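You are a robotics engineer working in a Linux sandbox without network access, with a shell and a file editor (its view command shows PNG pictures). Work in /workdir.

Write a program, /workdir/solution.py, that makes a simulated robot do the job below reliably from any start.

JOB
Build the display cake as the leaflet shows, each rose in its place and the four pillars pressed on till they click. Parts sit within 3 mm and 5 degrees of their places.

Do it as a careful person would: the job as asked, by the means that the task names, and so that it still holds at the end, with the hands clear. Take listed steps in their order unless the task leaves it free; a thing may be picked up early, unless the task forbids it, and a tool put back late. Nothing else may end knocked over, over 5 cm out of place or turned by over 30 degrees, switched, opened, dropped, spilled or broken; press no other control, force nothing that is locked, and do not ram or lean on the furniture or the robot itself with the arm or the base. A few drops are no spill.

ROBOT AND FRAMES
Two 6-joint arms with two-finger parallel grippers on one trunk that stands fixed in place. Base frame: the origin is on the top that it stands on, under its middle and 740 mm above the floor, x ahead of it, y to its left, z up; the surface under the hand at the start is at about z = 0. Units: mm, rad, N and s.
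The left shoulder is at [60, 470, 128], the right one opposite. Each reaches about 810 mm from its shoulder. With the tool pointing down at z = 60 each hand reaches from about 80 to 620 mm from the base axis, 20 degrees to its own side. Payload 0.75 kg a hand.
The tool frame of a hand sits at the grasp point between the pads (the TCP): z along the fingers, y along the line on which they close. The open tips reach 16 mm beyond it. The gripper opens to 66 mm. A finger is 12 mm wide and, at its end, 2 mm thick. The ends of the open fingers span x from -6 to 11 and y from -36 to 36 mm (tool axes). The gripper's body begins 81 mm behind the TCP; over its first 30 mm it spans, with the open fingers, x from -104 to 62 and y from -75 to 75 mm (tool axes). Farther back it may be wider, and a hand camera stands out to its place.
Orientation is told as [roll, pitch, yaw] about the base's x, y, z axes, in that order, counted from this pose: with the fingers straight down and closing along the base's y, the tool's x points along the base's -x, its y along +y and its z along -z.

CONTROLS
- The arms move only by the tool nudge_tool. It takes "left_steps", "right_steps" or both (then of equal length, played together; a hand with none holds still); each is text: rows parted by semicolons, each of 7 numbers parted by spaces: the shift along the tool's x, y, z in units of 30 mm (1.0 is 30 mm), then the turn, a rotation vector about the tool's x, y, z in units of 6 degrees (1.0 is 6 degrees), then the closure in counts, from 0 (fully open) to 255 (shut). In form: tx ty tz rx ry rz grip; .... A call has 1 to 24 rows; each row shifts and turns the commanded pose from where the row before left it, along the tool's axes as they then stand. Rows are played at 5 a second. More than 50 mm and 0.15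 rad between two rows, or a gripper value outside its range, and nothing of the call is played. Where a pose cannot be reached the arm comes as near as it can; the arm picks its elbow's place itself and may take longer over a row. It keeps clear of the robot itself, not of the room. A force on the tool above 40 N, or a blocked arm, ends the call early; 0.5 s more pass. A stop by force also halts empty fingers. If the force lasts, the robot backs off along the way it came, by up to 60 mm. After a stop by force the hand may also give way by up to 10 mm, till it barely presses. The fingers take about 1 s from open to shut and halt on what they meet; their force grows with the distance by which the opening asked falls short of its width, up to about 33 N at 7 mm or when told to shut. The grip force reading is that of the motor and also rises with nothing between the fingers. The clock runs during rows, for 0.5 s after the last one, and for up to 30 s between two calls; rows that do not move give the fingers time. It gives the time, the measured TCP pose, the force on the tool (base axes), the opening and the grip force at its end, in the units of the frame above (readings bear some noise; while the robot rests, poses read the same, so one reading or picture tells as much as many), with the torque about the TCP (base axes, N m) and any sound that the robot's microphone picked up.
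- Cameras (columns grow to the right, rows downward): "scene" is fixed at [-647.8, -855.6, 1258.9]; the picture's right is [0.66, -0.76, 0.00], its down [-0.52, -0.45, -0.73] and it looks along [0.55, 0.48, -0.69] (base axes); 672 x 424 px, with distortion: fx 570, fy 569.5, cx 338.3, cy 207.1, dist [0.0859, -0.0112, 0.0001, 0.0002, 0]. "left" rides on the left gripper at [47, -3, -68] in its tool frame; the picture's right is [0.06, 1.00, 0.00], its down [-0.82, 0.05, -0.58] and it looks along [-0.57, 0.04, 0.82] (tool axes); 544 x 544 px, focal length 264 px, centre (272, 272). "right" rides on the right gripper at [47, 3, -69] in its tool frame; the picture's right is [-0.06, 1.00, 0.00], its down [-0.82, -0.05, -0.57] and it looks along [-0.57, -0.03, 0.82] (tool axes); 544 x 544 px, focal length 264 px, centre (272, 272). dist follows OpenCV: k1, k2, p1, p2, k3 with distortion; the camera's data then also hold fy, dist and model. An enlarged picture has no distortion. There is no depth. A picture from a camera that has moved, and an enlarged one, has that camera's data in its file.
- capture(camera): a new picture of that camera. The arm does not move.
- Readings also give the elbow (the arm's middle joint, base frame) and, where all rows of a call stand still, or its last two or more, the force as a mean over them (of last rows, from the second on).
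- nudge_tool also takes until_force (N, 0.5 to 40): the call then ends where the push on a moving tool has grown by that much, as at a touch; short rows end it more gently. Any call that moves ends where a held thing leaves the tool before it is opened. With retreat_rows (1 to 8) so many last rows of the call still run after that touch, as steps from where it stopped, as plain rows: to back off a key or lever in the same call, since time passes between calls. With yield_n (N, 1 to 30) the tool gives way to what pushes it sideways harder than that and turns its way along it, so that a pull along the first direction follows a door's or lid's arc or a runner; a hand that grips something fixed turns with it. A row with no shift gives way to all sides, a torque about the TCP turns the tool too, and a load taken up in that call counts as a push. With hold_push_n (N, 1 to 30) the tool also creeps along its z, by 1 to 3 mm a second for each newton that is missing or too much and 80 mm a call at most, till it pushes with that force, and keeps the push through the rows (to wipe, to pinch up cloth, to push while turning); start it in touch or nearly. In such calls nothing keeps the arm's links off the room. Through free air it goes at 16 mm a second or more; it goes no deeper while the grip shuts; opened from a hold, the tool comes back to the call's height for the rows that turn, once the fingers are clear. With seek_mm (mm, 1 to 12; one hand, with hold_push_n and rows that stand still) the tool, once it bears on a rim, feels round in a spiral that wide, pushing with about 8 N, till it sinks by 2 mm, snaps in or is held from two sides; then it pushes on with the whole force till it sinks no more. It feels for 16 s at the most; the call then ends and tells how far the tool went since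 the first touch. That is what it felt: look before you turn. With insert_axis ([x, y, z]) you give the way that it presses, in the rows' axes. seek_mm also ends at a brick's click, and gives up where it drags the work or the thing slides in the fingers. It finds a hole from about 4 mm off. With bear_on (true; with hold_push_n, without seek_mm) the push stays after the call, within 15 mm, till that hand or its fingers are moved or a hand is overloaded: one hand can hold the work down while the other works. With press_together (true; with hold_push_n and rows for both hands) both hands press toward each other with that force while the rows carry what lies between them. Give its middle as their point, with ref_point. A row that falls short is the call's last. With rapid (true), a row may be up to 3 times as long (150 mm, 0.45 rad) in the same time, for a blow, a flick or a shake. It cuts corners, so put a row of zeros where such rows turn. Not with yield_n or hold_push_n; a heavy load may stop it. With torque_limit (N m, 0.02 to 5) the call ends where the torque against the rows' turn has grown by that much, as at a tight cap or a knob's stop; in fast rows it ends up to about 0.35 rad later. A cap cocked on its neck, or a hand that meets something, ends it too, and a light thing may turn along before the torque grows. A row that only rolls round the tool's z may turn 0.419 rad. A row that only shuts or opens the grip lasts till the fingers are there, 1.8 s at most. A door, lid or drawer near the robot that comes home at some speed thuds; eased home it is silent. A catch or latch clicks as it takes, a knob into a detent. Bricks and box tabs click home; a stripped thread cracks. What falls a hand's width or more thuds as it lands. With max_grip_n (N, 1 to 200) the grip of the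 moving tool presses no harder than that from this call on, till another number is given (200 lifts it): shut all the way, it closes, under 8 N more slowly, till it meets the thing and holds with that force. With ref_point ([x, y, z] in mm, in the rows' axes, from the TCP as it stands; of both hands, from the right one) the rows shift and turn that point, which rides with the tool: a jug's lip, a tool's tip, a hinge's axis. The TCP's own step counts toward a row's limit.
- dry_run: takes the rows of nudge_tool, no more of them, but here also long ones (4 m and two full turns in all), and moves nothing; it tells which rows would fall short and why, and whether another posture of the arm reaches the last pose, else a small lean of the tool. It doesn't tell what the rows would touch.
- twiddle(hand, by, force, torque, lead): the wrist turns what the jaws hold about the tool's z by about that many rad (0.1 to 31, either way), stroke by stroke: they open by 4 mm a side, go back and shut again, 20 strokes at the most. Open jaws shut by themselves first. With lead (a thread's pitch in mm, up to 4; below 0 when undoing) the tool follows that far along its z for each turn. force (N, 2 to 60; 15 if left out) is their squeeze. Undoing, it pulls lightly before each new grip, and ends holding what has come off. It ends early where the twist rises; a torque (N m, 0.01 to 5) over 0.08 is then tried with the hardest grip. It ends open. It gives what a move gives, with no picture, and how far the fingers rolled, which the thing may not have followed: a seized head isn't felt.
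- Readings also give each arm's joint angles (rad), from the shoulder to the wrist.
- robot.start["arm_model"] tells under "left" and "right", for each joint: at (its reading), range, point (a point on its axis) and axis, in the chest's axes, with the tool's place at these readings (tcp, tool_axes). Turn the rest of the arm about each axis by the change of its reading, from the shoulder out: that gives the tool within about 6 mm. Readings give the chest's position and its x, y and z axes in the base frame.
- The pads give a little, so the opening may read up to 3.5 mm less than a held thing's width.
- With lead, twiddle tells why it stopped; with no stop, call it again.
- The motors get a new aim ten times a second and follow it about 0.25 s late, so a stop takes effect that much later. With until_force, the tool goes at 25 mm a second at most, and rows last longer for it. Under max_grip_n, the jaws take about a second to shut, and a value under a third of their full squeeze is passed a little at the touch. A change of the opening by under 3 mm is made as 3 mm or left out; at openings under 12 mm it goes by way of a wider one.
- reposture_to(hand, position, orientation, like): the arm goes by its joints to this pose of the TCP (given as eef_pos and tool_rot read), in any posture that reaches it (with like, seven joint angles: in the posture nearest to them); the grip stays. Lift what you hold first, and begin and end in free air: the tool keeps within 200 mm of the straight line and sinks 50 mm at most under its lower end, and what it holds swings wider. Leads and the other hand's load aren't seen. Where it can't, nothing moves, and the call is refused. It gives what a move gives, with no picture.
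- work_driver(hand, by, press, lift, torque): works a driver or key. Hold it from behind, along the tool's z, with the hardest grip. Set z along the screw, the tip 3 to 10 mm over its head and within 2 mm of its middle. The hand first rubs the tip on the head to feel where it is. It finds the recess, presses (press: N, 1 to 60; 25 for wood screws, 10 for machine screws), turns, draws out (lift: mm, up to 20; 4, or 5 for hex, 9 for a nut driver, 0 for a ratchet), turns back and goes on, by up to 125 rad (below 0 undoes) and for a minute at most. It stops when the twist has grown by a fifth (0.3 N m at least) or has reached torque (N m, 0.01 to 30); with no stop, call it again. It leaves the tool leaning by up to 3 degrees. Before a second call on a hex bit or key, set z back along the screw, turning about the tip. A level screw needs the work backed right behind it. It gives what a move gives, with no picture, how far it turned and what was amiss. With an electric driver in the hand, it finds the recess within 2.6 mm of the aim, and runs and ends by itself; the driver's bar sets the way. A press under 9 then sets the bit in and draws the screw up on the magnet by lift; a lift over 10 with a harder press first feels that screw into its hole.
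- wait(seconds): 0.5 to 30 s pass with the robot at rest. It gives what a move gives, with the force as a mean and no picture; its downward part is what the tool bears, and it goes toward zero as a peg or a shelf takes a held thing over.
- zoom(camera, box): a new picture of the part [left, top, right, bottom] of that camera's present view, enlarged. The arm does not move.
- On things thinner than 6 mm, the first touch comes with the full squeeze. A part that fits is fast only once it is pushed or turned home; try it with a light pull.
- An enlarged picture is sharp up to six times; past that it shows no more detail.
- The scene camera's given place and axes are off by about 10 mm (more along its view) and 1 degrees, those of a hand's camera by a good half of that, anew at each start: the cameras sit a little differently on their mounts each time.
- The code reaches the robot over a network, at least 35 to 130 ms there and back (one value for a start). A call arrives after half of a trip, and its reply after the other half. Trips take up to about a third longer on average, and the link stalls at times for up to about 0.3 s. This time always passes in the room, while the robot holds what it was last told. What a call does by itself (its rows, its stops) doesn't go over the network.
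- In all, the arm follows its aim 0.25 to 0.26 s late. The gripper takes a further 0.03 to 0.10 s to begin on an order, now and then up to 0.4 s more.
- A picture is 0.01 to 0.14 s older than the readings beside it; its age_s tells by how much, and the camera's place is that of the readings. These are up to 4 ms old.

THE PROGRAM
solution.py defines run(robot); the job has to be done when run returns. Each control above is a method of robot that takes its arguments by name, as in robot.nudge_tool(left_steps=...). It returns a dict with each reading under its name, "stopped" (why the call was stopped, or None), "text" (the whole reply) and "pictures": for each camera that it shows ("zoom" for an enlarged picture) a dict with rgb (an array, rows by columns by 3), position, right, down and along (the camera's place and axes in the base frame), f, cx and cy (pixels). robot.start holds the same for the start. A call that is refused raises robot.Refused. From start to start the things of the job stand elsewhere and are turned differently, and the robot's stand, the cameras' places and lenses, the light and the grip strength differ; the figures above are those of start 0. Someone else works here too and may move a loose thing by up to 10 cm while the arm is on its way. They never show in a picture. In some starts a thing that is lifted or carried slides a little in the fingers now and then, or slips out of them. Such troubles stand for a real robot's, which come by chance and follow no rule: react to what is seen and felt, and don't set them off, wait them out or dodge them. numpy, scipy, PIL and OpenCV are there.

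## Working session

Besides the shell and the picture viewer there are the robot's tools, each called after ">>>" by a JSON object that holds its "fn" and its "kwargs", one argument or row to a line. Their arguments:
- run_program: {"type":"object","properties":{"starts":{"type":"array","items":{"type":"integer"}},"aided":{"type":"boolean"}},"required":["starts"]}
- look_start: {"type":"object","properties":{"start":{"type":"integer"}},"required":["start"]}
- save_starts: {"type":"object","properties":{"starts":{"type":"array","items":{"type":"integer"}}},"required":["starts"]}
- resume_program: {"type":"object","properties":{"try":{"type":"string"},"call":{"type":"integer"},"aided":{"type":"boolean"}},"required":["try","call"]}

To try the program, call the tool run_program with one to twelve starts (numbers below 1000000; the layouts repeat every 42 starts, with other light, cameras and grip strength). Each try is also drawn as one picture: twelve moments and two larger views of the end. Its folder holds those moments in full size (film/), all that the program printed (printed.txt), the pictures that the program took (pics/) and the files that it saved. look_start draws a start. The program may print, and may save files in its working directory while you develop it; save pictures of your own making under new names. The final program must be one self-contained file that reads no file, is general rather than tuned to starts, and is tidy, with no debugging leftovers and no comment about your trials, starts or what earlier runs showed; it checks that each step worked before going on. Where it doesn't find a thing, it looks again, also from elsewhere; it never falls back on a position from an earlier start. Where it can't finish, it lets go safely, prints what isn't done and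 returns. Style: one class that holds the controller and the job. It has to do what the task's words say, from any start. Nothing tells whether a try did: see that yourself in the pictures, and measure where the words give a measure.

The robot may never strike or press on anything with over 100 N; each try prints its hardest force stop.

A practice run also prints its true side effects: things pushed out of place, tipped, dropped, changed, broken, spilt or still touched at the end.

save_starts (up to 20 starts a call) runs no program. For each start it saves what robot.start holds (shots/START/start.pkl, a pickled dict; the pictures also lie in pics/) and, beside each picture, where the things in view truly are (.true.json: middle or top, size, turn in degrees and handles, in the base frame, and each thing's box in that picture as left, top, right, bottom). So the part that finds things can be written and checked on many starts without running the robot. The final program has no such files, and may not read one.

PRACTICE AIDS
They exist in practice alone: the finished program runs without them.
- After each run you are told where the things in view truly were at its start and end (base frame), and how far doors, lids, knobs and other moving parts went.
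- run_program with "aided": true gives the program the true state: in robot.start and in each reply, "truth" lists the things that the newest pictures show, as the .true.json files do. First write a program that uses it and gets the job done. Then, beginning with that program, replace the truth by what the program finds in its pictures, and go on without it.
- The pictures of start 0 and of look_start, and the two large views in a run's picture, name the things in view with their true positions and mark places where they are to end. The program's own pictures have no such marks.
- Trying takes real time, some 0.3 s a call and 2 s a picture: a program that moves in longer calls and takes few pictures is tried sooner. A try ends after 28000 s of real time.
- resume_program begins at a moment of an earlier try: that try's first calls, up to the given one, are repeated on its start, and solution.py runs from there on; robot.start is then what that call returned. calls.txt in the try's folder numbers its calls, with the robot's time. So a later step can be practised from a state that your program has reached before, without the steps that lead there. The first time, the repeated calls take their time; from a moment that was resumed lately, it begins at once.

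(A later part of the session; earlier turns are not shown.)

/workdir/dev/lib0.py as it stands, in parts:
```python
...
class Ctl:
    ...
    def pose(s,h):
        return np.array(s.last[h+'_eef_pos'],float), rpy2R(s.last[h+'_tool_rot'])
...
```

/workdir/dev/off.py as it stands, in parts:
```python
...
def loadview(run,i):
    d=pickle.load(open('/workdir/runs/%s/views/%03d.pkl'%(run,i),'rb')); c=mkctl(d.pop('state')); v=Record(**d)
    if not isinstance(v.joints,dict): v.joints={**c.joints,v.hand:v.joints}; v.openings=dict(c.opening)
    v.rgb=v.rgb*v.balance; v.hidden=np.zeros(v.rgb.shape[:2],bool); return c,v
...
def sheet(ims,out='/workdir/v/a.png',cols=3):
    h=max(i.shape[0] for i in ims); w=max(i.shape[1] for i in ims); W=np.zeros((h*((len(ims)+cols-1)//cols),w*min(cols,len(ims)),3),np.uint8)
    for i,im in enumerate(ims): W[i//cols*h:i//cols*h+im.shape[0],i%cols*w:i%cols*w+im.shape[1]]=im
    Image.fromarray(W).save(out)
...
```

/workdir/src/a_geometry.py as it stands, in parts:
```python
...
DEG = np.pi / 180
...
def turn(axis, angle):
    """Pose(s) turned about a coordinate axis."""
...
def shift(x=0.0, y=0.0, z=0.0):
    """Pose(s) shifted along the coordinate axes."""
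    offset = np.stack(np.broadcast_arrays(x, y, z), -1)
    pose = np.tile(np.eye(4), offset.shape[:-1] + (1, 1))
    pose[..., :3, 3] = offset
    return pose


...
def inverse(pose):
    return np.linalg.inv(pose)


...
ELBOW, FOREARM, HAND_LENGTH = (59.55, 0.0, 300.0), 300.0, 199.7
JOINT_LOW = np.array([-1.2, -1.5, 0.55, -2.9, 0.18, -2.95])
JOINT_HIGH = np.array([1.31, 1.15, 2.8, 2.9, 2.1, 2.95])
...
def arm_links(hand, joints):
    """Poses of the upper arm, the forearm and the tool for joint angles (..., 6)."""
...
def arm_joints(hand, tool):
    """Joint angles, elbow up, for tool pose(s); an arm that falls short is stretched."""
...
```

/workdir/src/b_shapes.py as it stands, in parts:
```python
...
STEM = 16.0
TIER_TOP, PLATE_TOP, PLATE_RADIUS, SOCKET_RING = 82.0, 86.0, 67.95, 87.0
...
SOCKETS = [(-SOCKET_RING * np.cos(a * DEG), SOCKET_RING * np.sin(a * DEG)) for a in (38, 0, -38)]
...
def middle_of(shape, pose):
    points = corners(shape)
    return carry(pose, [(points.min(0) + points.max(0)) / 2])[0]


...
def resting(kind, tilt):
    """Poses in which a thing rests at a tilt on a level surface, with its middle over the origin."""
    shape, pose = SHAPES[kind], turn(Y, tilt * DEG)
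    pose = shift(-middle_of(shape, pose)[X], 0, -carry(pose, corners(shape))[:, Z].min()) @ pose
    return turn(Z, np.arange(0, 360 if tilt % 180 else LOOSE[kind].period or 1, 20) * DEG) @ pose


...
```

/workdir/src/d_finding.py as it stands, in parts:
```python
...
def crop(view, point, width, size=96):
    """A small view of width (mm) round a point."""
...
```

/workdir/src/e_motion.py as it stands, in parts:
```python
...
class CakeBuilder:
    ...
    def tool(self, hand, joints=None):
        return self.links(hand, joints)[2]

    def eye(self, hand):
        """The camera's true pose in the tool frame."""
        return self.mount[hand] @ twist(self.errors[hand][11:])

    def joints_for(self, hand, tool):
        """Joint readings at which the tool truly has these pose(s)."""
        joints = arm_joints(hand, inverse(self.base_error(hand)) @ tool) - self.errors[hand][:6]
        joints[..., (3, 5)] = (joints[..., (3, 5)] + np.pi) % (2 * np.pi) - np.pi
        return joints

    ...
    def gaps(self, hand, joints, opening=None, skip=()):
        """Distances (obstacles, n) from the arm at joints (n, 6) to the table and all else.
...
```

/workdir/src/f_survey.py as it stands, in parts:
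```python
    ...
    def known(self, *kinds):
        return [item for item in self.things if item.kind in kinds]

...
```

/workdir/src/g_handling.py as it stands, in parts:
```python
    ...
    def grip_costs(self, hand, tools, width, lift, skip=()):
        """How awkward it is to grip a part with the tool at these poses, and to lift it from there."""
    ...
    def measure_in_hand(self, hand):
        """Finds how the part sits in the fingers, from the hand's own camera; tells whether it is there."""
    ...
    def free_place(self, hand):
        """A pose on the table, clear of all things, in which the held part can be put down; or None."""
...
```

```bash
cd /workdir; cut -c1-200 runs/021_start1/log.txt
```

```text
[641 874 v142] SAVED step9
[641 874 v142] ===== upper plate
[649 887 v144]   found upper plate [ 421.7 -258.6    0.1] tilt 0.1 az -175 head -1.7
[649 887 v144] inspect [ 421.7 -258.6    0.1] tilt 0.1 az -175 head -1.7 
[651 888 v144] plan ('right', True, 0.02, 'grip', '[-1.8 -1.8 32.4] tilt 155.0 az 45 head -135.0', 'target', '[347.4 -50.  153. ] tilt 0.0 az 80 head 13.6') 
[661 899 v145] pick (True, 27.2, 33.1) 
[663 900 v146] in hand 0.75 moved [-0.3  0.1  1.   0.3  0.3 -0.9] open 27.2
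[667 907 v147] in hand 0.74 moved [ 0.  -0.  -0.3 -0.5  0.1 -0. ] open 27.2
[668 912 v147] watch True 
[673 915 v149] over cake q=0.78 at [ 1.4 -0.5 19.4] lean [-0.4 -0. ] head 1.6 surprise [ 0.3  0.4 -0.7  0.2 -0.1  1.6] cake moved [0.1 0.2 0.1]
[677 918 v151] over cake q=0.78 at [ 0.5  0.2 11.9] lean [-0.1  0.1] head 1.8 surprise [ 0.1  0.2 -0.3 -0.   0.   1.4] cake moved [-0.1 -0.   0. ]
[683 923 v151] lower (0.6, array([ 0.6,  0.4,  0.6,  0.1, -0.1, -0.2]), array([1.2, 0.6, 0.3])) 
[686 925 v153] over cake q=0.71 at [-0.  -0.2  0.8] lean [0.1 0.1] head -2.2 surprise [-0.6 -0.3  0.2 -0.2  0.1 -2.2] cake moved [-0.1 -0.2 -0.1]
[686 925 v153] insert True 
[686 925 v153] fit_part ['right', 'left'] 
[691 929 v155] over cake q=0.79 at [-0.1 -0.4  0.5] lean [0.  0.2] head -1.8 surprise [-0.3 -0.3 -0.3 -0.  -0.1  0.4] cake moved [-0.2 -0.1 -0.1]
[691 929 v155] add upper plate True
[691 929 v155] SAVED step10
[691 929 v155] ===== top tier
[698 940 v157]   found top tier [440.2 157.8  -0. ] tilt 0.2 az 165 head -0.8
[698 940 v157] inspect [440.2 157.8  -0. ] tilt 0.2 az 165 head -0.8 
[700 942 v157] plan ('left', True, 0.66, 'grip', '[-27.8 -12.8  52.1] tilt 145.0 az -60 head 120.0', 'target', '[346.9 -50.5 165. ] tilt 0.0 az -101 head -16.5') 
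[710 954 v158] pick (True, 37.9, 5.4) 
[712 956 v159] in hand 0.87 moved [ 0.4 -0.9 -0.5 -2.4 -0.5  0.8] open 37.9
[712 956 v159] turn changed -15
[716 963 v160] in hand 0.86 moved [ 0.1 -0.1 -0.1 -0.2 -0.1 -0.6] open 37.9
[718 973 v160] watch True 
[723 976 v162] over cake q=0.85 at [ 0.9 -0.4 29.4] lean [-0.1 -0. ] head -14.1 surprise [ 0.2 -0.1 -0.1 -0.3 -0.2  0.7] cake moved [ 0.5 -0.2  0.1]
[728 980 v164] over cake q=0.84 at [ 0.2 -0.  27.1] lean [-0.1  0.1] head -15.0 surprise [ 0.  -0.  -0.  -0.1  0.   0.1] cake moved [-0.2  0.2  0. ]
[739 989 v164] lower (0.2, array([-0.8,  0.3,  0.2, -0.1,  0. , -0.1]), array([-1.8,  2.4, -3.4])) 
[742 990 v166] over cake q=0.82 at [-0.8  0.   0.5] lean [-0.2  0.4] head -15.8 surprise [ 0.3 -0.3 -0.  -0.3 -0.3 -0.8] cake moved [0.1 0.1 0. ]
[742 990 v166] insert True 
[742 990 v166] fit_part ['left', 'right'] 
[747 995 v168] over cake q=0.91 at [-0.8  0.1  0.2] lean [-0.2  0.1] head -15.2 surprise [-0.3 -0.3 -0.3  0.3  0.   0.6] cake moved [-0.3 -0.3  0. ]
[747 995 v168] add top tier True
[747 995 v168] SAVED step11
[747 995 v168] ===== topper
[757 1014 v170]   found topper [390.6 400.3   1.1] tilt 0.1 az -26 head 53.7
[757 1014 v170] inspect [390.6 400.3   1.1] tilt 0.1 az -26 head 53.7 
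[759 1016 v170] plan ('left', True, 0.58, 'grip', '[ 0.   4.2 49.2] tilt 135.0 az -90 head 90.0', 'target', '[346.2 -50.6 202. ] tilt 0.0 az 95 head -1.2') 
[769 1030 v171] pick (True, 11.2, 13.5) 
[771 1031 v172] in hand 1.00 moved [-1.8  0.6  0.2  0.7  0.2  0.3] open 11.2
[776 1041 v173] in hand 0.94 moved [-0.   0.   0.   0.1 -0.  -0.3] open 11.2
[777 1046 v173] watch True 
[782 1049 v175] over cake q=0.97 at [ 0.1 -0.5 23.3] lean [-0.3  0.5] head 0.9 surprise [ 0.2 -0.5 -0.1 -0.6  0.2  0.3] cake moved [ 0.6 -0.  -0.4]
[790 1055 v177] over cake q=0.94 at [-0.4  1.2 14.5] lean [ 0.3 -0.3] head -0.2 surprise [-0.1  0.3  0.  -0.  -0.1 -0.3] cake moved [-0.2 -0.  -0.1]
[796 1060 v177] lower (0.3, array([-0.4,  0.1,  0.3,  0. , -0.1, -0. ]), array([-2. ,  0.8, -1.3])) 
[799 1061 v179] over cake q=0.75 at [-0.7  0.1  0.6] lean [-0.3 -0.2] head -0.2 surprise [ 0.2  0.2  0.   0.2 -0.3 -0.2] cake moved [ 0.4  0.1 -0. ]
[799 1061 v179] insert True 
[799 1061 v179] fit_part ['left', 'right'] 
[804 1066 v181] over cake q=0.86 at [-0.8  0.2  0.2] lean [-0.  -0.2] head -0.2 surprise [-0.1  0.1 -0.4 -0.   0.3 -0.1] cake moved [ 0.   0.  -0.1]
[804 1066 v181] add topper True
[807 1076 v181] real time 140.82724475860596 cpu 7.461857932
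[807 1076 v181] SAVED end
```

View /workdir/runs/021_start1/film.png

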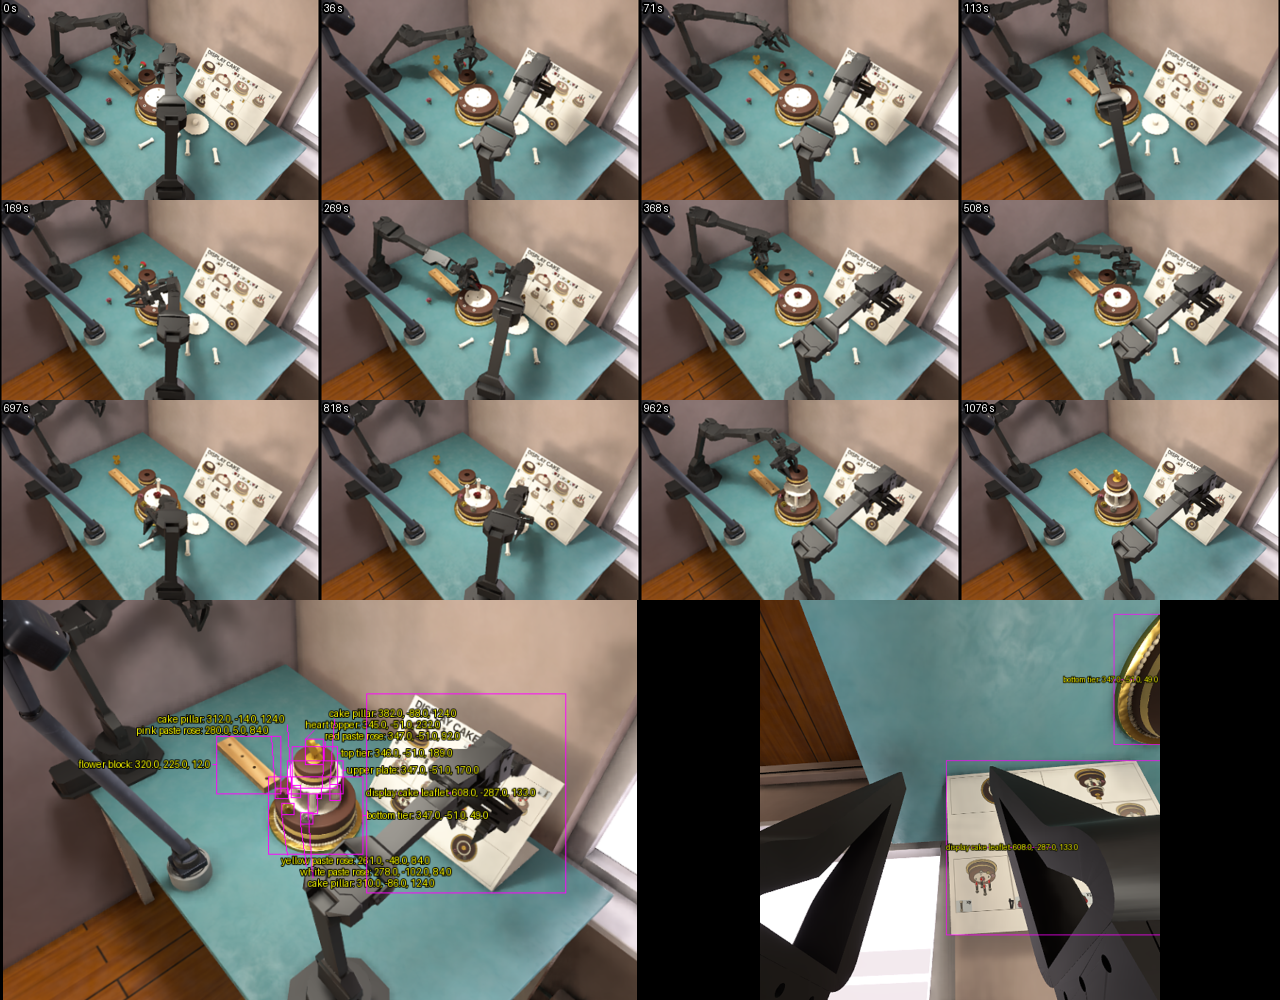

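```bash
cd /workdir; cat > dev/t30.py <<'E'
exec(open('/workdir/dev/off.py').read())
ims=[]
for i in (168,169,171,179,180,167):
    c,v=loadview('021_start1',i)
    t=(c.known('topper') or [None])[0]
    p=middle_of(t.shape,t.pose) if t else middle_of(c.held['left'].shape,c.tool('left')@c.held['left'].pose)
    if i==167: t=c.known('top tier')[0]; p=middle_of(t.shape,t.pose)
    s=crop(v,p,90 if i<172 and i!=167 else 170,400)
    ims.append(np.clip(s.rgb,0,255).astype(np.uint8)[::-1,::-1])
sheet(ims,cols=3)
E
python3 dev/t30.py; ls v pics | head -40
```

```text
pics:

v:
a.png
b.png
cams.pkl
sheet0.png
sheet1.png
```

View /workdir/v/a.png

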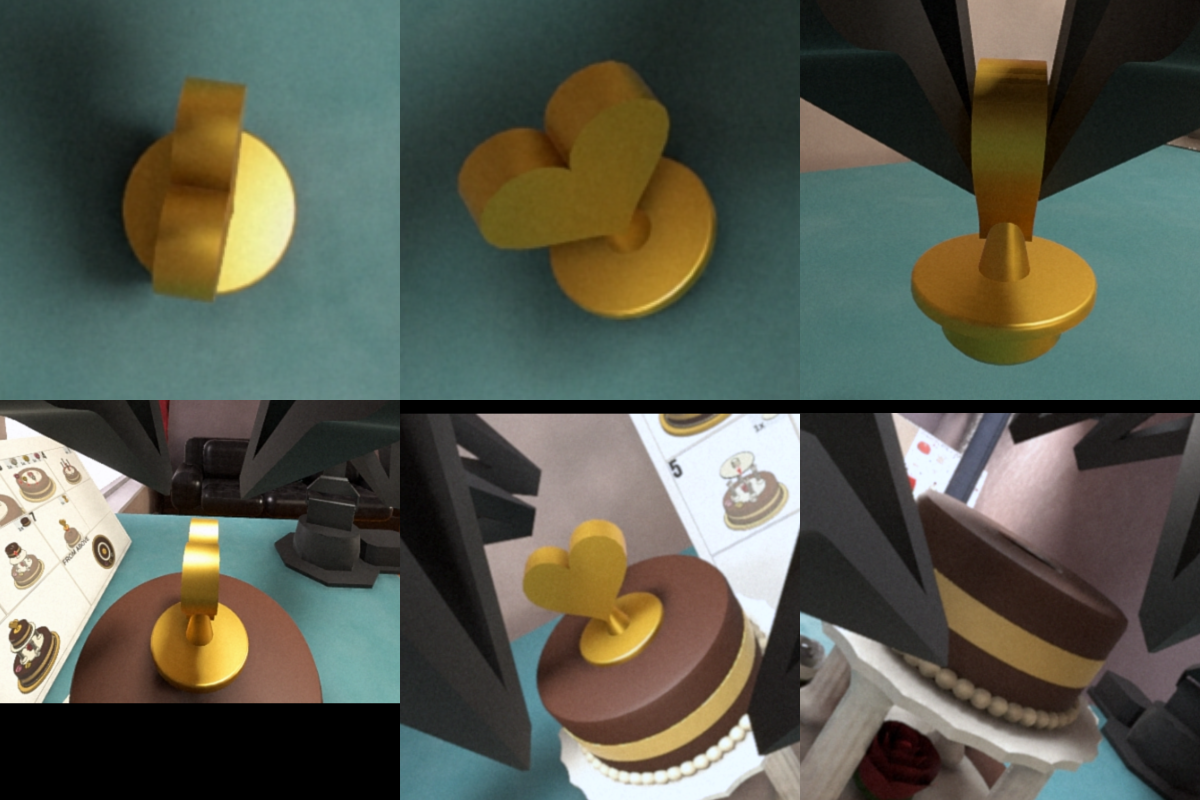

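```bash
cd /workdir; awk '/===== pillar/{n++} n>=4' runs/020_start0/log.txt | cut -c1-200 | head -40; echo; sed -n 79,100p runs/020_start1/log.txt | cut -c1-200; grep -c "" runs/020_start*/log.txt; grep -E "GIVE|lost|NOTE" runs/020_start*/log.txt | grep -v snap | cut -c1-200
```

```text
[634 868 v137] ===== pillar
[643 886 v139]   found pillar [ 114.8 -103.4   12.8] tilt 91.2 az 84 head -94.9
[643 886 v139] inspect [ 114.8 -103.4   12.8] tilt 91.2 az 84 head -94.9 
[643 886 v139] plan None 
[651 900 v141]   found pillar [ 114.8 -103.6   13. ] tilt 91.1 az 84 head -98.3
[651 900 v141] inspect [ 114.8 -103.6   13. ] tilt 91.1 az 84 head -98.3 
[651 900 v141] plan None 
[658 913 v143]   found pillar [ 114.9 -103.4   12.4] tilt 91.1 az 83 head -99.8
[658 913 v143] inspect [ 114.9 -103.4   12.4] tilt 91.1 az 83 head -99.8 
[658 913 v143] plan None 
[664 927 v145]   found pillar [ 114.7 -103.5   12.6] tilt 91.1 az 83 head -95.7
[664 927 v145] inspect [ 114.7 -103.5   12.6] tilt 91.1 az 83 head -95.7 
[664 927 v145] plan None 
[670 940 v147]   found pillar [ 115.  -103.7   13.2] tilt 91.2 az 83 head -100.5
[670 940 v147] inspect [ 115.  -103.7   13.2] tilt 91.2 az 83 head -100.5 
[670 940 v147] plan None 
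[676 952 v149]   found pillar [ 114.8 -103.8   13. ] tilt 91.3 az 83 head -96.2
[676 952 v149] inspect [ 114.8 -103.8   13. ] tilt 91.3 az 83 head -96.2 
[676 952 v149] plan None 
[683 965 v151]   found pillar [ 114.8 -103.5   12.9] tilt 91.2 az 84 head -100.1
[683 965 v151] inspect [ 114.8 -103.5   12.9] tilt 91.2 az 84 head -100.1 
[683 965 v151] plan None 
[689 978 v153]   found pillar [ 114.9 -103.7   12.5] tilt 91.2 az 83 head -98.7
[689 978 v153] inspect [ 114.9 -103.7   12.5] tilt 91.2 az 83 head -98.7 
[689 978 v153] plan None 
[689 978 v153] add pillar False
[690 984 v153] real time 894.933501958847 cpu 61.178657853
[690 984 v153] SAVED end

[284 423 v71] ===== white rose
[293 439 v73]   found white rose [572.5  99.8  -0.1] tilt 0.3 az 60 head 4.5
[293 439 v73] inspect [572.5  99.8  -0.1] tilt 0.3 az 60 head 4.5 
[295 441 v73] plan ('left', True, 3.64, 'grip', '[-2.5  2.5 36.1] tilt 150.0 az -45 head 135.0', 'target', '[ 278.8 -100.1   66.8] tilt 0.0 az 148 head -76.1') 
[306 455 v74] pick (True, 26.9, 6.0) 
[308 456 v75] in hand 0.94 moved [ 0.2  0.3  0.2 -0.2  1.3  0.6] open 26.9
[308 456 v75] turn changed None
[308 456 v75] fit_part None 
[308 456 v75] GIVE UP left 26.9
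[312 463 v76]   found white rose [521.2  25.    1.8] tilt 55.0 az 102 head 102.0
[318 472 v78]   found white rose [498.4  26.3   1.5] tilt 56.2 az 47 head 46.6
[318 472 v78] inspect [498.4  26.3   1.5] tilt 56.2 az 47 head 46.6 
[318 472 v78] plan None 
[324 484 v80]   found white rose [499.1  26.5   1.6] tilt 55.5 az 48 head 48.5
[324 484 v80] inspect [499.1  26.5   1.6] tilt 55.5 az 48 head 48.5 
[324 484 v80] plan None 
[330 496 v82]   found white rose [497.9  26.4   1.9] tilt 56.6 az 45 head 45.3
[330 496 v82] inspect [497.9  26.4   1.9] tilt 56.6 az 45 head 45.3 
[332 503 v82] plan ('left', False, 11.32, 'grip', '[-7.   1.9 29.4] tilt 115.0 az -15 head 165.0', 'target', '[142.4 179.2  15.5] tilt 90.0 az -60 head 30.0') 
[350 523 v83] pick (True, 26.6, 8.4) 
[350 523 v83] > put_down [142.4 179.2  15.5] tilt 90.0 az -60 head 30.0
[352 524 v84] in hand 0.86 moved [-2.4  2.9  0.5  4.3  9.  -2.2] open 26.6
runs/020_start0/log.txt:217
runs/020_start1/log.txt:302
runs/020_start13/log.txt:363
runs/020_start3/log.txt:362
runs/020_start5/log.txt:294
runs/020_start1/log.txt:[119 233 v34]   lost white rose [607.   82.9   1.9] tilt 55.0 az 170 head 169.7
runs/020_start1/log.txt:[308 456 v75] GIVE UP left 26.9
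runs/020_start13/log.txt:[862 1070 v199] GIVE UP right 27.0
runs/020_start13/log.txt:[962 1198 v224] GIVE UP right 27.3
```

```bash
cd /workdir; python3 - <<'E'
import pickle
s=pickle.load(open('shots/0/start.pkl','rb'))
for h in ('left','right'):
    m=s['arm_model'][h]
    print(h,[ (j['range']) for j in (m['joints'] if 'joints' in m else m)] if True else m)
E
python3 - <<'E'
import json,glob,numpy as np
for k in range(20):
    T={}
    for f in glob.glob(f'/workdir/shots/{k}/pics/*.true.json'):
        for t in json.load(open(f))['things']: T[(t['name'],tuple(t['centre']))]=t
    print(k,[(t['name'].split()[-1][:3] if 'rose' not in t['name'] else t['name'][:3],int(t['centre'][0]),int(t['centre'][1]),int(t['yaw'])) for t in T.values() if (t['centre'][0]<135 or t['centre'][0]>540) and 'leaflet' not in t['name']])
E
```

```text
0 [('pin', 93, 335, 123), ('whi', 113, 167, 11), ('pil', 118, -69, 83)]
1 [('whi', 572, 100, -11)]
2 [('pin', 583, 383, -119), ('tie', 553, 177, -4)]
3 [('yel', 75, 226, -69), ('whi', 134, 111, 4), ('pil', 114, -217, 110)]
4 [('red', 102, 117, 169), ('whi', 108, 318, 61), ('pil', 73, -148, -53)]
5 [('pin', 128, -7, -84), ('top', 125, 269, -73)]
6 [('yel', 123, 319, -115), ('pil', 126, -252, 82)]
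7 [('pin', 592, 191, 115)]
8 [('whi', 600, 102, 92)]
9 [('pin', 553, 107, -45), ('yel', 86, 218, -89)]
10 [('red', 582, 74, -82), ('top', 598, 262, -159)]
11 []
12 []
13 [('tie', 566, 129, 20), ('pil', 120, -339, 148)]
14 []
15 [('top', 85, 312, 48), ('pil', 99, -256, 118), ('pil', 33, -144, -161)]
16 [('pin', 542, -8, 62), ('whi', 110, 109, -141), ('pil', 125, -272, -162)]
17 [('yel', 541, 36, 37)]
18 [('top', 98, 54, -31)]
19 [('tie', 575, 58, -69)]Traceback (most recent call last):
  File "<stdin>", line 5, in <module>
TypeError: string indices must be integers, not 'str'
```

```bash
cd /workdir; python3 - <<'E'
import pickle
s=pickle.load(open('shots/0/start.pkl','rb'))
print(str(s['arm_model']['right'])[:1500])
E
```

```text
{'at': [1.06727, 0.40876, 0.0, 0.84491, 0.0, 1.90468, 1.06273], 'range': [[-3.05433, 3.05433], [-1.81514, 1.22173], [0.0, 0.0], [0.03491, 3.10669], [-3.05433, 3.05433], [-1.8326, 2.19911], [-3.05433, 3.05433]], 'point': [[60.0, -470.0, -48.0], [60.0, -470.0, 0.0], [60.0, -470.0, 0.0], [143.9, -317.7, 251.6], [235.6, -151.2, 314.0], [281.5, -68.0, 345.2], [280.6, -69.6, 240.4]], 'axis': [[0.0, 0.0, 1.0], [-0.8759, 0.4826, 0.0], [0.0, 0.0, 0.0], [-0.8759, 0.4826, 0.0], [0.4585, 0.8322, 0.3117], [-0.8758, 0.4826, -0.0001], [-0.0081, -0.0149, -0.9999]], 'slides': [False, False, False, False, False, False, False], 'tcp': [279.9, -71.0, 145.4], 'tool_axes': [[-1.0, -0.0036, 0.0074], [-0.0037, 0.9999, -0.0149], [-0.0073, -0.0149, -0.9999]]}
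```

```bash
cd /workdir; grep -n "1\.31\|dry_run" dev/*.py src_bak_0140/* | cut -c1-200 | head -20; cat dev/e8.py; grep -rh "out of reach\|fall short\|joints allow" runs/*/printed.txt runs/*/log.txt 2>/dev/null | cut -c1-330 | sort | uniq | head -20
```

```text
dev/e6.py:11:        r=robot.dry_run(**{h+'_steps':t}); print(name,list(r.keys()) if name=='a' else '',r['text'],file=out)
dev/e7.py:13:        return robot.dry_run(**{h+'_steps':t})['text']
dev/x4.py:18:        try: r=c.robot.dry_run(**c.rows(hand,path))
src_bak_0140/a_geometry.py:98:JOINT_HIGH = np.array([1.31, 1.15, 2.8, 2.9, 2.1, 2.95])
def run(robot):
    c=Ctl(robot); c.show=lambda h:None
    via(c,'left',[330,400,260],toolR(-10,0))
    log=[]
    for h,p,R in (('right',[330,-20,190],toolR(58,45)),('right',[280,-330,120],toolR(30,10)),('left',[330,20,190],toolR(-58,45))):
        if h=='left': via(c,'right',[300,-440,300],toolR(10,0))
        via(c,h,p,R); q0=ik(h,np.array(p),R); L=[]
        for k in list(range(1,7))+list(range(5,-7,-1))+list(range(-5,1)):
            q=q0+k*np.array([.003,.005,-.006,.004,.004,.005])
            pp,RR=fk(h,q)[:2]; r=c.move(h,pp,RR,n=1)
            r2=robot.wait(seconds=2) if k in(6,-6,0) else None
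            L.append((q,r,r2))
        log.append((h,L))
    pickle.dump(log,open('res.pkl','wb'))
[0 0 v0] ['stopped', 'text', 'left hand would fall short', 'truth', 'pictures'] left hand would fall short: row 7 (row 7: the arm would meet the robot's body; short by 30.0 mm and 0.0 rad; no clear posture reaches the last pose from here; it does with the tool turned by [-0.367, 0.349, -0.122] rad about the base axes)
[0 0 v0] ['stopped', 'text', 'left hand would fall short', 'truth', 'pictures'] left hand would fall short: row 7 (row 7: the arm would meet the robot's body; short by 36.0 mm and 0.0 rad; no clear posture reaches the last pose from here; it does with the tool turned by [0.052, 0.436, 0.297] rad about the base axes)
[1079 1278 v216] NOTE None ['right hand out of reach, approached as far as the arm can: row 12 (row 12: joint 5 at its end (1 is at the shoulder); short by 2.0 mm and 0.07 rad)', 'stops so far: 1, the hardest at 44 N']
[189 294 v46] NOTE None ["left hand out of reach, approached as far as the arm can: row 1 (row 1: the arm would meet the robot's body; short by 4.0 mm and 0.0 rad)"]
[204 317 v49] NOTE None ["left hand out of reach, approached as far as the arm can: row 2 (row 2: the arm would meet the robot's body; short by 6.0 mm and 0.0 rad)"]
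[219 341 v52] NOTE None ["left hand out of reach, approached as far as the arm can: row 2 (row 2: the arm would meet the robot's body; short by 7.0 mm and 0.0 rad)"]
[235 366 v55] NOTE None ["left hand out of reach, approached as far as the arm can: row 2 (row 2: the arm would meet the robot's body; short by 7.0 mm and 0.0 rad)"]
[250 389 v58] NOTE None ["left hand out of reach, approached as far as the arm can: row 1 (row 1: the arm would meet the robot's body; short by 7.0 mm and 0.0 rad)"]
[263 413 v61] NOTE None ["left hand out of reach, approached as far as the arm can: row 3 (row 3: the arm would meet the robot's body; short by 5.0 mm and 0.0 rad)"]
dict_keys(['stopped', 'text', 'clock', 'left_eef_pos', 'left_tool_rot', 'left_contact_force', 'left_mean force', 'left_moment', 'left_opening', 'left_gripper_force', 'left_joint angles', 'left_elbow', 'right_eef_pos', 'right_tool_rot', 'right_contact_force', 'right_mean force', 'right_moment', 'right_opening', 'right_gripper_for
mount inward tilt=3(i-3)  right hand would fall short: row 20, 21, 22, 23, 24 (row 20: joint 6 at its end (1 is at the shoulder); short by 3.0 mm and 0.052 rad; another posture of the arm reaches the last pose)
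own base tilt-35 x=330-12(i-2)  right hand would fall short: row 16, 17, 18, 19, 20, 21, 22, 23 (row 16: the arm would meet the robot's body; short by 14.0 mm and 0.0 rad; no clear posture reaches the last pose from here)
own base tilt35 x=330-12(i-2)  right hand would fall short: row 5, 6, 7, 8, 9, 10, 11, 12, 13, 14, 15, 16, 17, 18, 19, 20, 21, 22, 23 (row 5: the arm can't take that pose from this posture; short by 6.0 mm and 0.0 rad; no clear posture reaches the last pose from here)
own base x=330-12(i-2)  right hand would fall short: row 14, 15, 16, 17, 18, 19, 20, 21, 22, 23 (row 14: the arm would meet the robot's body; short by 11.0 mm and 0.0 rad; no clear posture reaches the last pose from here)
right hand out of reach, approached as far as the arm can: row 4 (row 4: the arm would meet the robot's body; short by 3.0 mm and 0.0 rad)
right joints allow a turn about the tool's z of: [2.094, -3.84]
right joints allow a turn about the tool's z of: [3.142, -2.793]
y=-250+12(i-2)  right hand would fall short: row 1, 2, 3, 4, 5, 6, 7, 8, 9, 10, 11, 12, 13, 14, 15, 16, 17, 18, 19, 20, 21 (row 1: the arm would meet the robot's body; short by 174.0 mm and 0.681 rad; no clear posture reaches the last pose from here)
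z150 az0 x=250-15(i-2)  right hand would fall short: row 8, 9, 10, 11, 12, 13, 14, 15, 16, 17, 18, 19, 20, 21 (row 8: the arm would meet the robot's body; short by 11.0 mm and 0.0 rad; no clear posture reaches the last pose from here)
z150 az180 x=250-15(i-2)  right hand would fall short: row 8, 9, 10, 11, 12, 13, 14, 15, 16, 17, 18, 19, 20, 21 (row 8: the arm would meet the robot's body; short by 11.0 mm and 0.0 rad; no clear posture reaches the last pose from here)
```

```bash
cd /workdir; cat dev/e7.py; d=$(grep -l "z150 az0" runs/*/printed.txt | head -1); echo $d; sed -E 's/row ([0-9]+)(, [0-9]+)+/row \1../; s/hand would fall short//; s/; no clear posture reaches the last pose from here/ NCP/; s/short by//' $d | cut -c1-210 | head -40
```

```text
import re
def run(robot):
    c=Ctl(robot); c.show=lambda h:None
    via(c,'left',[330,400,260],toolR(-10,0))
    via(c,'right',[280,-200,200],toolR(90,0))
    res=[]
    def dry(h,poses):
        keep=c.cmd[h]; rows=[]
        for p,R in poses:
            rows+=c.rows(h,np.array(p,float),R,n=1); c.cmd[h]=(np.array(p,float),R)
        c.cmd[h]=keep
        t='; '.join(' '.join('%.4f'%v for v in r[:6])+' %d'%r[6] for r in rows)
        return robot.dry_run(**{h+'_steps':t})['text']
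    h='right'
    def probe(name,p0,d,R):
        p0=np.array(p0,float); d=np.array(d,float)
        q0=ik(h,*c.cmd[h]); q1=ik(h,p0,R)
        if q1 is None: res.append((name,None,None,'noik')); return
        poses=[fk(h,q0+(q1-q0)*t)[:2] for t in(.25,.5,.75,1)]+[(p0+12*i*d,R) for i in range(1,20)]
        t=dry(h,poses); m=re.search(r'\(row (\d+): ([^;]*); short by ([\d.]+)',t)
        if not m: res.append((name,None,None,t)); return
        i=int(m[1]); p=poses[i-1][0]-d*float(m[3])
        res.append((name,p,R,m[2] if i>4 else 'early '+m[2]))
    for ang in (0,-30,-60,-90):
        e=Rz(np.radians(ang))@[1,0,0]
        for z in (20,200):
            for tilt in (0,15,30,45,60):
                probe((ang,z,tilt,'rad'),e*(230 if ang>-80 else 200)+[0,0,z],-e,toolR(ang+180,tilt))
        for tilt in (20,40):
            probe((ang,20,tilt,'tan'),e*250+[0,0,20],-e,toolR(ang+90,tilt))
        probe((ang,20,25,'out'),e*300+[0,0,20],-e,toolR(ang,25))
    for ang in (0,45,80):
        e=Rz(np.radians(ang))@[1,0,0]
        for tilt in (-45,-25,0,15,25,35,45):
            probe((ang,20,tilt,'own'),SH[h]*[1,1,0]+e*(330 if tilt>0 else 250)+[0,0,20],-e,toolR(ang,tilt))
    pickle.dump(res,open('res.pkl','wb'))
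```

```bash
cd /workdir; for f in runs/*/res.pkl; do echo $f; done; cat > dev/t33.py <<'E'
exec(open('/workdir/dev/off.py').read())
for f in sorted(glob.glob('/workdir/runs/*/res.pkl')):
    r=pickle.load(open(f,'rb'))
    if not(isinstance(r,list) and len(r[0])==4 and isinstance(r[0][0],tuple)): continue
    for name,p,R,why in r:
        if p is None: continue
        T=np.eye(4); T[:3,:3]=R; T[:3,3]=p; q=arm_joints('right',T); w=p-HAND_LENGTH*R[:,2]; u,fo,_=arm_links('right',q)
        if name[3]!='own': print(*name,'tcp',np.round(p).astype(int),'wrist',np.round(w).astype(int),'swing %.2f'%q[0],why[-14:])
E
python3 dev/t33.py
```

```text
runs/010_start0/res.pkl
runs/011_start2/res.pkl
0 20 0 rad tcp [170   0  20] wrist [170   0 220] swing 1.34 e robot's body
0 20 15 rad tcp [120   0  20] wrist [172   0 213] swing 1.34 e robot's body
0 20 30 rad tcp [71  0 20] wrist [171   0 193] swing 1.34 e robot's body
0 20 45 rad tcp [52  0 20] wrist [193   0 161] swing 1.29 e robot's body
0 20 60 rad tcp [52  0 20] wrist [225   0 120] swing 1.23 e robot's body
0 200 0 rad tcp [170   0 200] wrist [170   0 400] swing 1.34 e robot's body
0 200 15 rad tcp [120   0 200] wrist [172   0 393] swing 1.34 e robot's body
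0 200 30 rad tcp [ 73   0 200] wrist [173   0 373] swing 1.34 e robot's body
0 200 45 rad tcp [ 30   0 200] wrist [171   0 341] swing 1.34 e robot's body
0 20 20 tan tcp [154   0  20] wrist [154 -68 208] swing 1.34 e robot's body
0 20 40 tan tcp [139   0  20] wrist [ 139 -128  173] swing 1.34 e robot's body
0 20 25 out tcp [253   0  20] wrist [169   0 201] swing 1.34 e robot's body
-30 20 0 rad tcp [152 -87  20] wrist [152 -87 220] swing 1.34 e robot's body
-30 20 15 rad tcp [105 -60  20] wrist [150 -86 213] swing 1.34 e robot's body
-30 20 30 rad tcp [ 63 -36  20] wrist [150 -86 193] swing 1.34 e robot's body
-30 20 45 rad tcp [ 48 -28  20] wrist [171 -99 161] swing 1.28 e robot's body
-30 20 60 rad tcp [ 48 -28  20] wrist [ 197 -114  120] swing 1.20 e robot's body
-30 200 0 rad tcp [152 -87 200] wrist [152 -87 400] swing 1.34 e robot's body
-30 200 15 rad tcp [107 -61 200] wrist [151 -87 393] swing 1.34 e robot's body
-30 200 30 rad tcp [ 65 -38 200] wrist [151 -87 373] swing 1.34 e robot's body
-30 200 45 rad tcp [ 29 -17 200] wrist [152 -88 341] swing 1.34 e robot's body
-30 20 20 tan tcp [169 -97  20] wrist [ 135 -157  208] swing 1.34 e robot's body
-30 20 40 tan tcp [ 184 -106   20] wrist [ 119 -217  173] swing 1.34 e robot's body
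-30 20 25 out tcp [ 223 -129   20] wrist [150 -87 201] swing 1.34 e robot's body
-60 20 0 rad tcp [ 122 -211   20] wrist [ 122 -211  220] swing 1.34 e robot's body
-60 20 15 rad tcp [  96 -165   20] wrist [ 121 -210  213] swing 1.34 e robot's body
-60 20 30 rad tcp [  71 -122   20] wrist [ 120 -209  193] swing 1.34 e robot's body
-60 20 45 rad tcp [ 51 -88  20] wrist [ 122 -211  161] swing 1.34 e robot's body
-60 20 60 rad tcp [ 35 -61  20] wrist [ 121 -210  120] swing 1.34 e robot's body
-60 200 0 rad tcp [ 121 -209  200] wrist [ 121 -209  400] swing 1.34 e robot's body
-60 200 15 rad tcp [  96 -166  200] wrist [ 122 -211  393] swing 1.34 e robot's body
-60 200 30 rad tcp [  72 -124  200] wrist [ 121 -210  373] swing 1.34 e robot's body
-60 200 45 rad tcp [ 51 -87 200] wrist [ 121 -210  341] swing 1.34 e robot's body
-60 200 60 rad tcp [ 35 -61 200] wrist [ 121 -210  300] swing 1.34 e robot's body
-60 20 20 tan tcp [ 178 -207   58] wrist [ 119 -242  246] swing 1.32 e robot's body
-60 20 40 tan tcp [ 211 -252   59] wrist [ 100 -316  212] swing 1.32 e robot's body
-60 20 25 out tcp [ 163 -281   20] wrist [ 120 -208  201] swing 1.34 e robot's body
-90 20 0 rad tcp [  62 -252   59] wrist [  62 -252  259] swing 1.56 e robot's body
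-90 20 15 rad tcp [ 140 -159  100] wrist [ 140 -211  293] swing 1.27 e robot's body
-90 20 30 rad tcp [ 180 -167  102] wrist [ 180 -267  275] swing 1.04 e robot's body
-90 20 45 rad tcp [ 249 -180  138] wrist [ 249 -321  280] swing 0.67 e robot's body
-90 200 0 rad tcp [  62 -247  202] wrist [  62 -247  401] swing 1.56 e robot's body
-90 200 15 rad tcp [ 131 -174  204] wrist [ 131 -226  397] swing 1.29 e robot's body
-90 200 30 rad tcp [ 132 -182  205] wrist [ 132 -282  378] swing 1.20 e robot's body
-90 200 45 rad tcp [ 139 -192  205] wrist [ 139 -333  346] swing 1.05 e robot's body
-90 200 60 rad tcp [ 161 -204  206] wrist [ 161 -377  306] swing 0.74 e robot's body
-90 20 20 tan tcp [ 118 -222   99] wrist [  49 -222  287] swing 1.61 e robot's body
-90 20 40 tan tcp [ 109 -249   90] wrist [ -19 -249  243] swing 1.91 e robot's body
-90 20 25 out tcp [  44 -329   54] wrist [  44 -245  235] swing 1.64 e robot's body
```

```bash
cd /workdir; cat > dev/t34.py <<'E'
exec(open('/workdir/dev/off.py').read())
c,v=loadview('020_start1',74); h='left'
c.look=lambda *a:v
held=c.held[h]; p0=held.pose.copy()
place=shift(*SOCKETS[2],TIER_TOP+.75-STEM)
def rep():
    places = place @ turn(Z, np.arange(0, 360, 15) * DEG); tools=c.cake.pose@places@inverse(held.pose)
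    j=c.joints_for(h,tools); g=c.gaps(h,j,opening=44)
    print(np.round(g.min(0),1)); print(g.argmin(0)); print(np.round(np.minimum(j - JOINT_LOW, JOINT_HIGH - j).min(1),2))
    print(c.grip_costs(h,tools,28,44))
rep(); c.measure_in_hand(h); rep()
print(c.free_place(h))
rests=resting(held.kind,90); places = c.random.uniform((120, -420), (480, 420), (1500, 2))
poses = (shift(*places.T) @ rests[c.random.integers(len(rests), size=len(places))]@ turn(Z, c.random.uniform(0, 2 * np.pi, len(places))))
tools=poses@inverse(held.pose); j=c.joints_for(h,tools); g=c.gaps(h,j,opening=44); ok=np.minimum(j - JOINT_LOW, JOINT_HIGH - j).min(1)>.015
print(ok.sum(),(g[0]>1).sum(),(ok&(g[0]>1)).sum(),np.sort(g[0])[-20:])
E
python3 dev/t34.py
```

```text
[ -0.5  -1.   -1.   -1.   -7.   -8.3 -13.1 -16.9 -19.8 -17.1 -38.7 -37.9 -16.1 -14.9 -12.2  -9.5  -8.2  -8.5  -1.    1.6   1.5  -0.5  -0.5  -0.5]
[ 9  1  1  1 26  8  8  8  8 27 27 27 27 23 23 20  8 26  1  8  9  9  9  9]
[ 0.02 -0.02 -0.05 -0.07 -0.36 -0.36 -0.36 -0.36 -0.36 -0.36 -0.36 -0.36 -0.36 -0.36 -0.36 -0.36 -0.36 -0.36 -0.04  0.25  0.22  0.18  0.13  0.07]
[ inf  inf  inf  inf  inf  inf  inf  inf  inf  inf  inf  inf  inf  inf  inf  inf  inf  inf  inf 5.04 5.67  inf  inf  inf]
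[ -0.8  -1.   -1.   -1.   -8.7  -9.5 -14.3 -18.1 -18.2 -17.2 -38.6 -38.9 -17.1 -15.4 -13.1 -10.6  -8.3  -6.5   1.    0.6   1.   -0.5  -0.8  -0.8]
[ 9  1  1  1 26  8  8  8  8 27 27 27 27 23 23 20  8 26  8 26  8  9  9  9]
[ 0.01 -0.03 -0.06 -0.1  -0.36 -0.36 -0.36 -0.36 -0.36 -0.36 -0.36 -0.36 -0.36 -0.36 -0.36 -0.36 -0.36 -0.36  0.03  0.25  0.22  0.17  0.12  0.07]
[inf inf inf inf inf inf inf inf inf inf inf inf inf inf inf inf inf inf inf inf inf inf inf inf]
None
302 0 0 [-11.44 -11.28 -11.09 -10.88 -10.86 -10.42  -9.95  -9.93  -9.64  -9.55  -9.29  -8.82  -8.74  -8.72  -7.66  -7.4   -7.31  -5.89  -5.3   -5.25]
```

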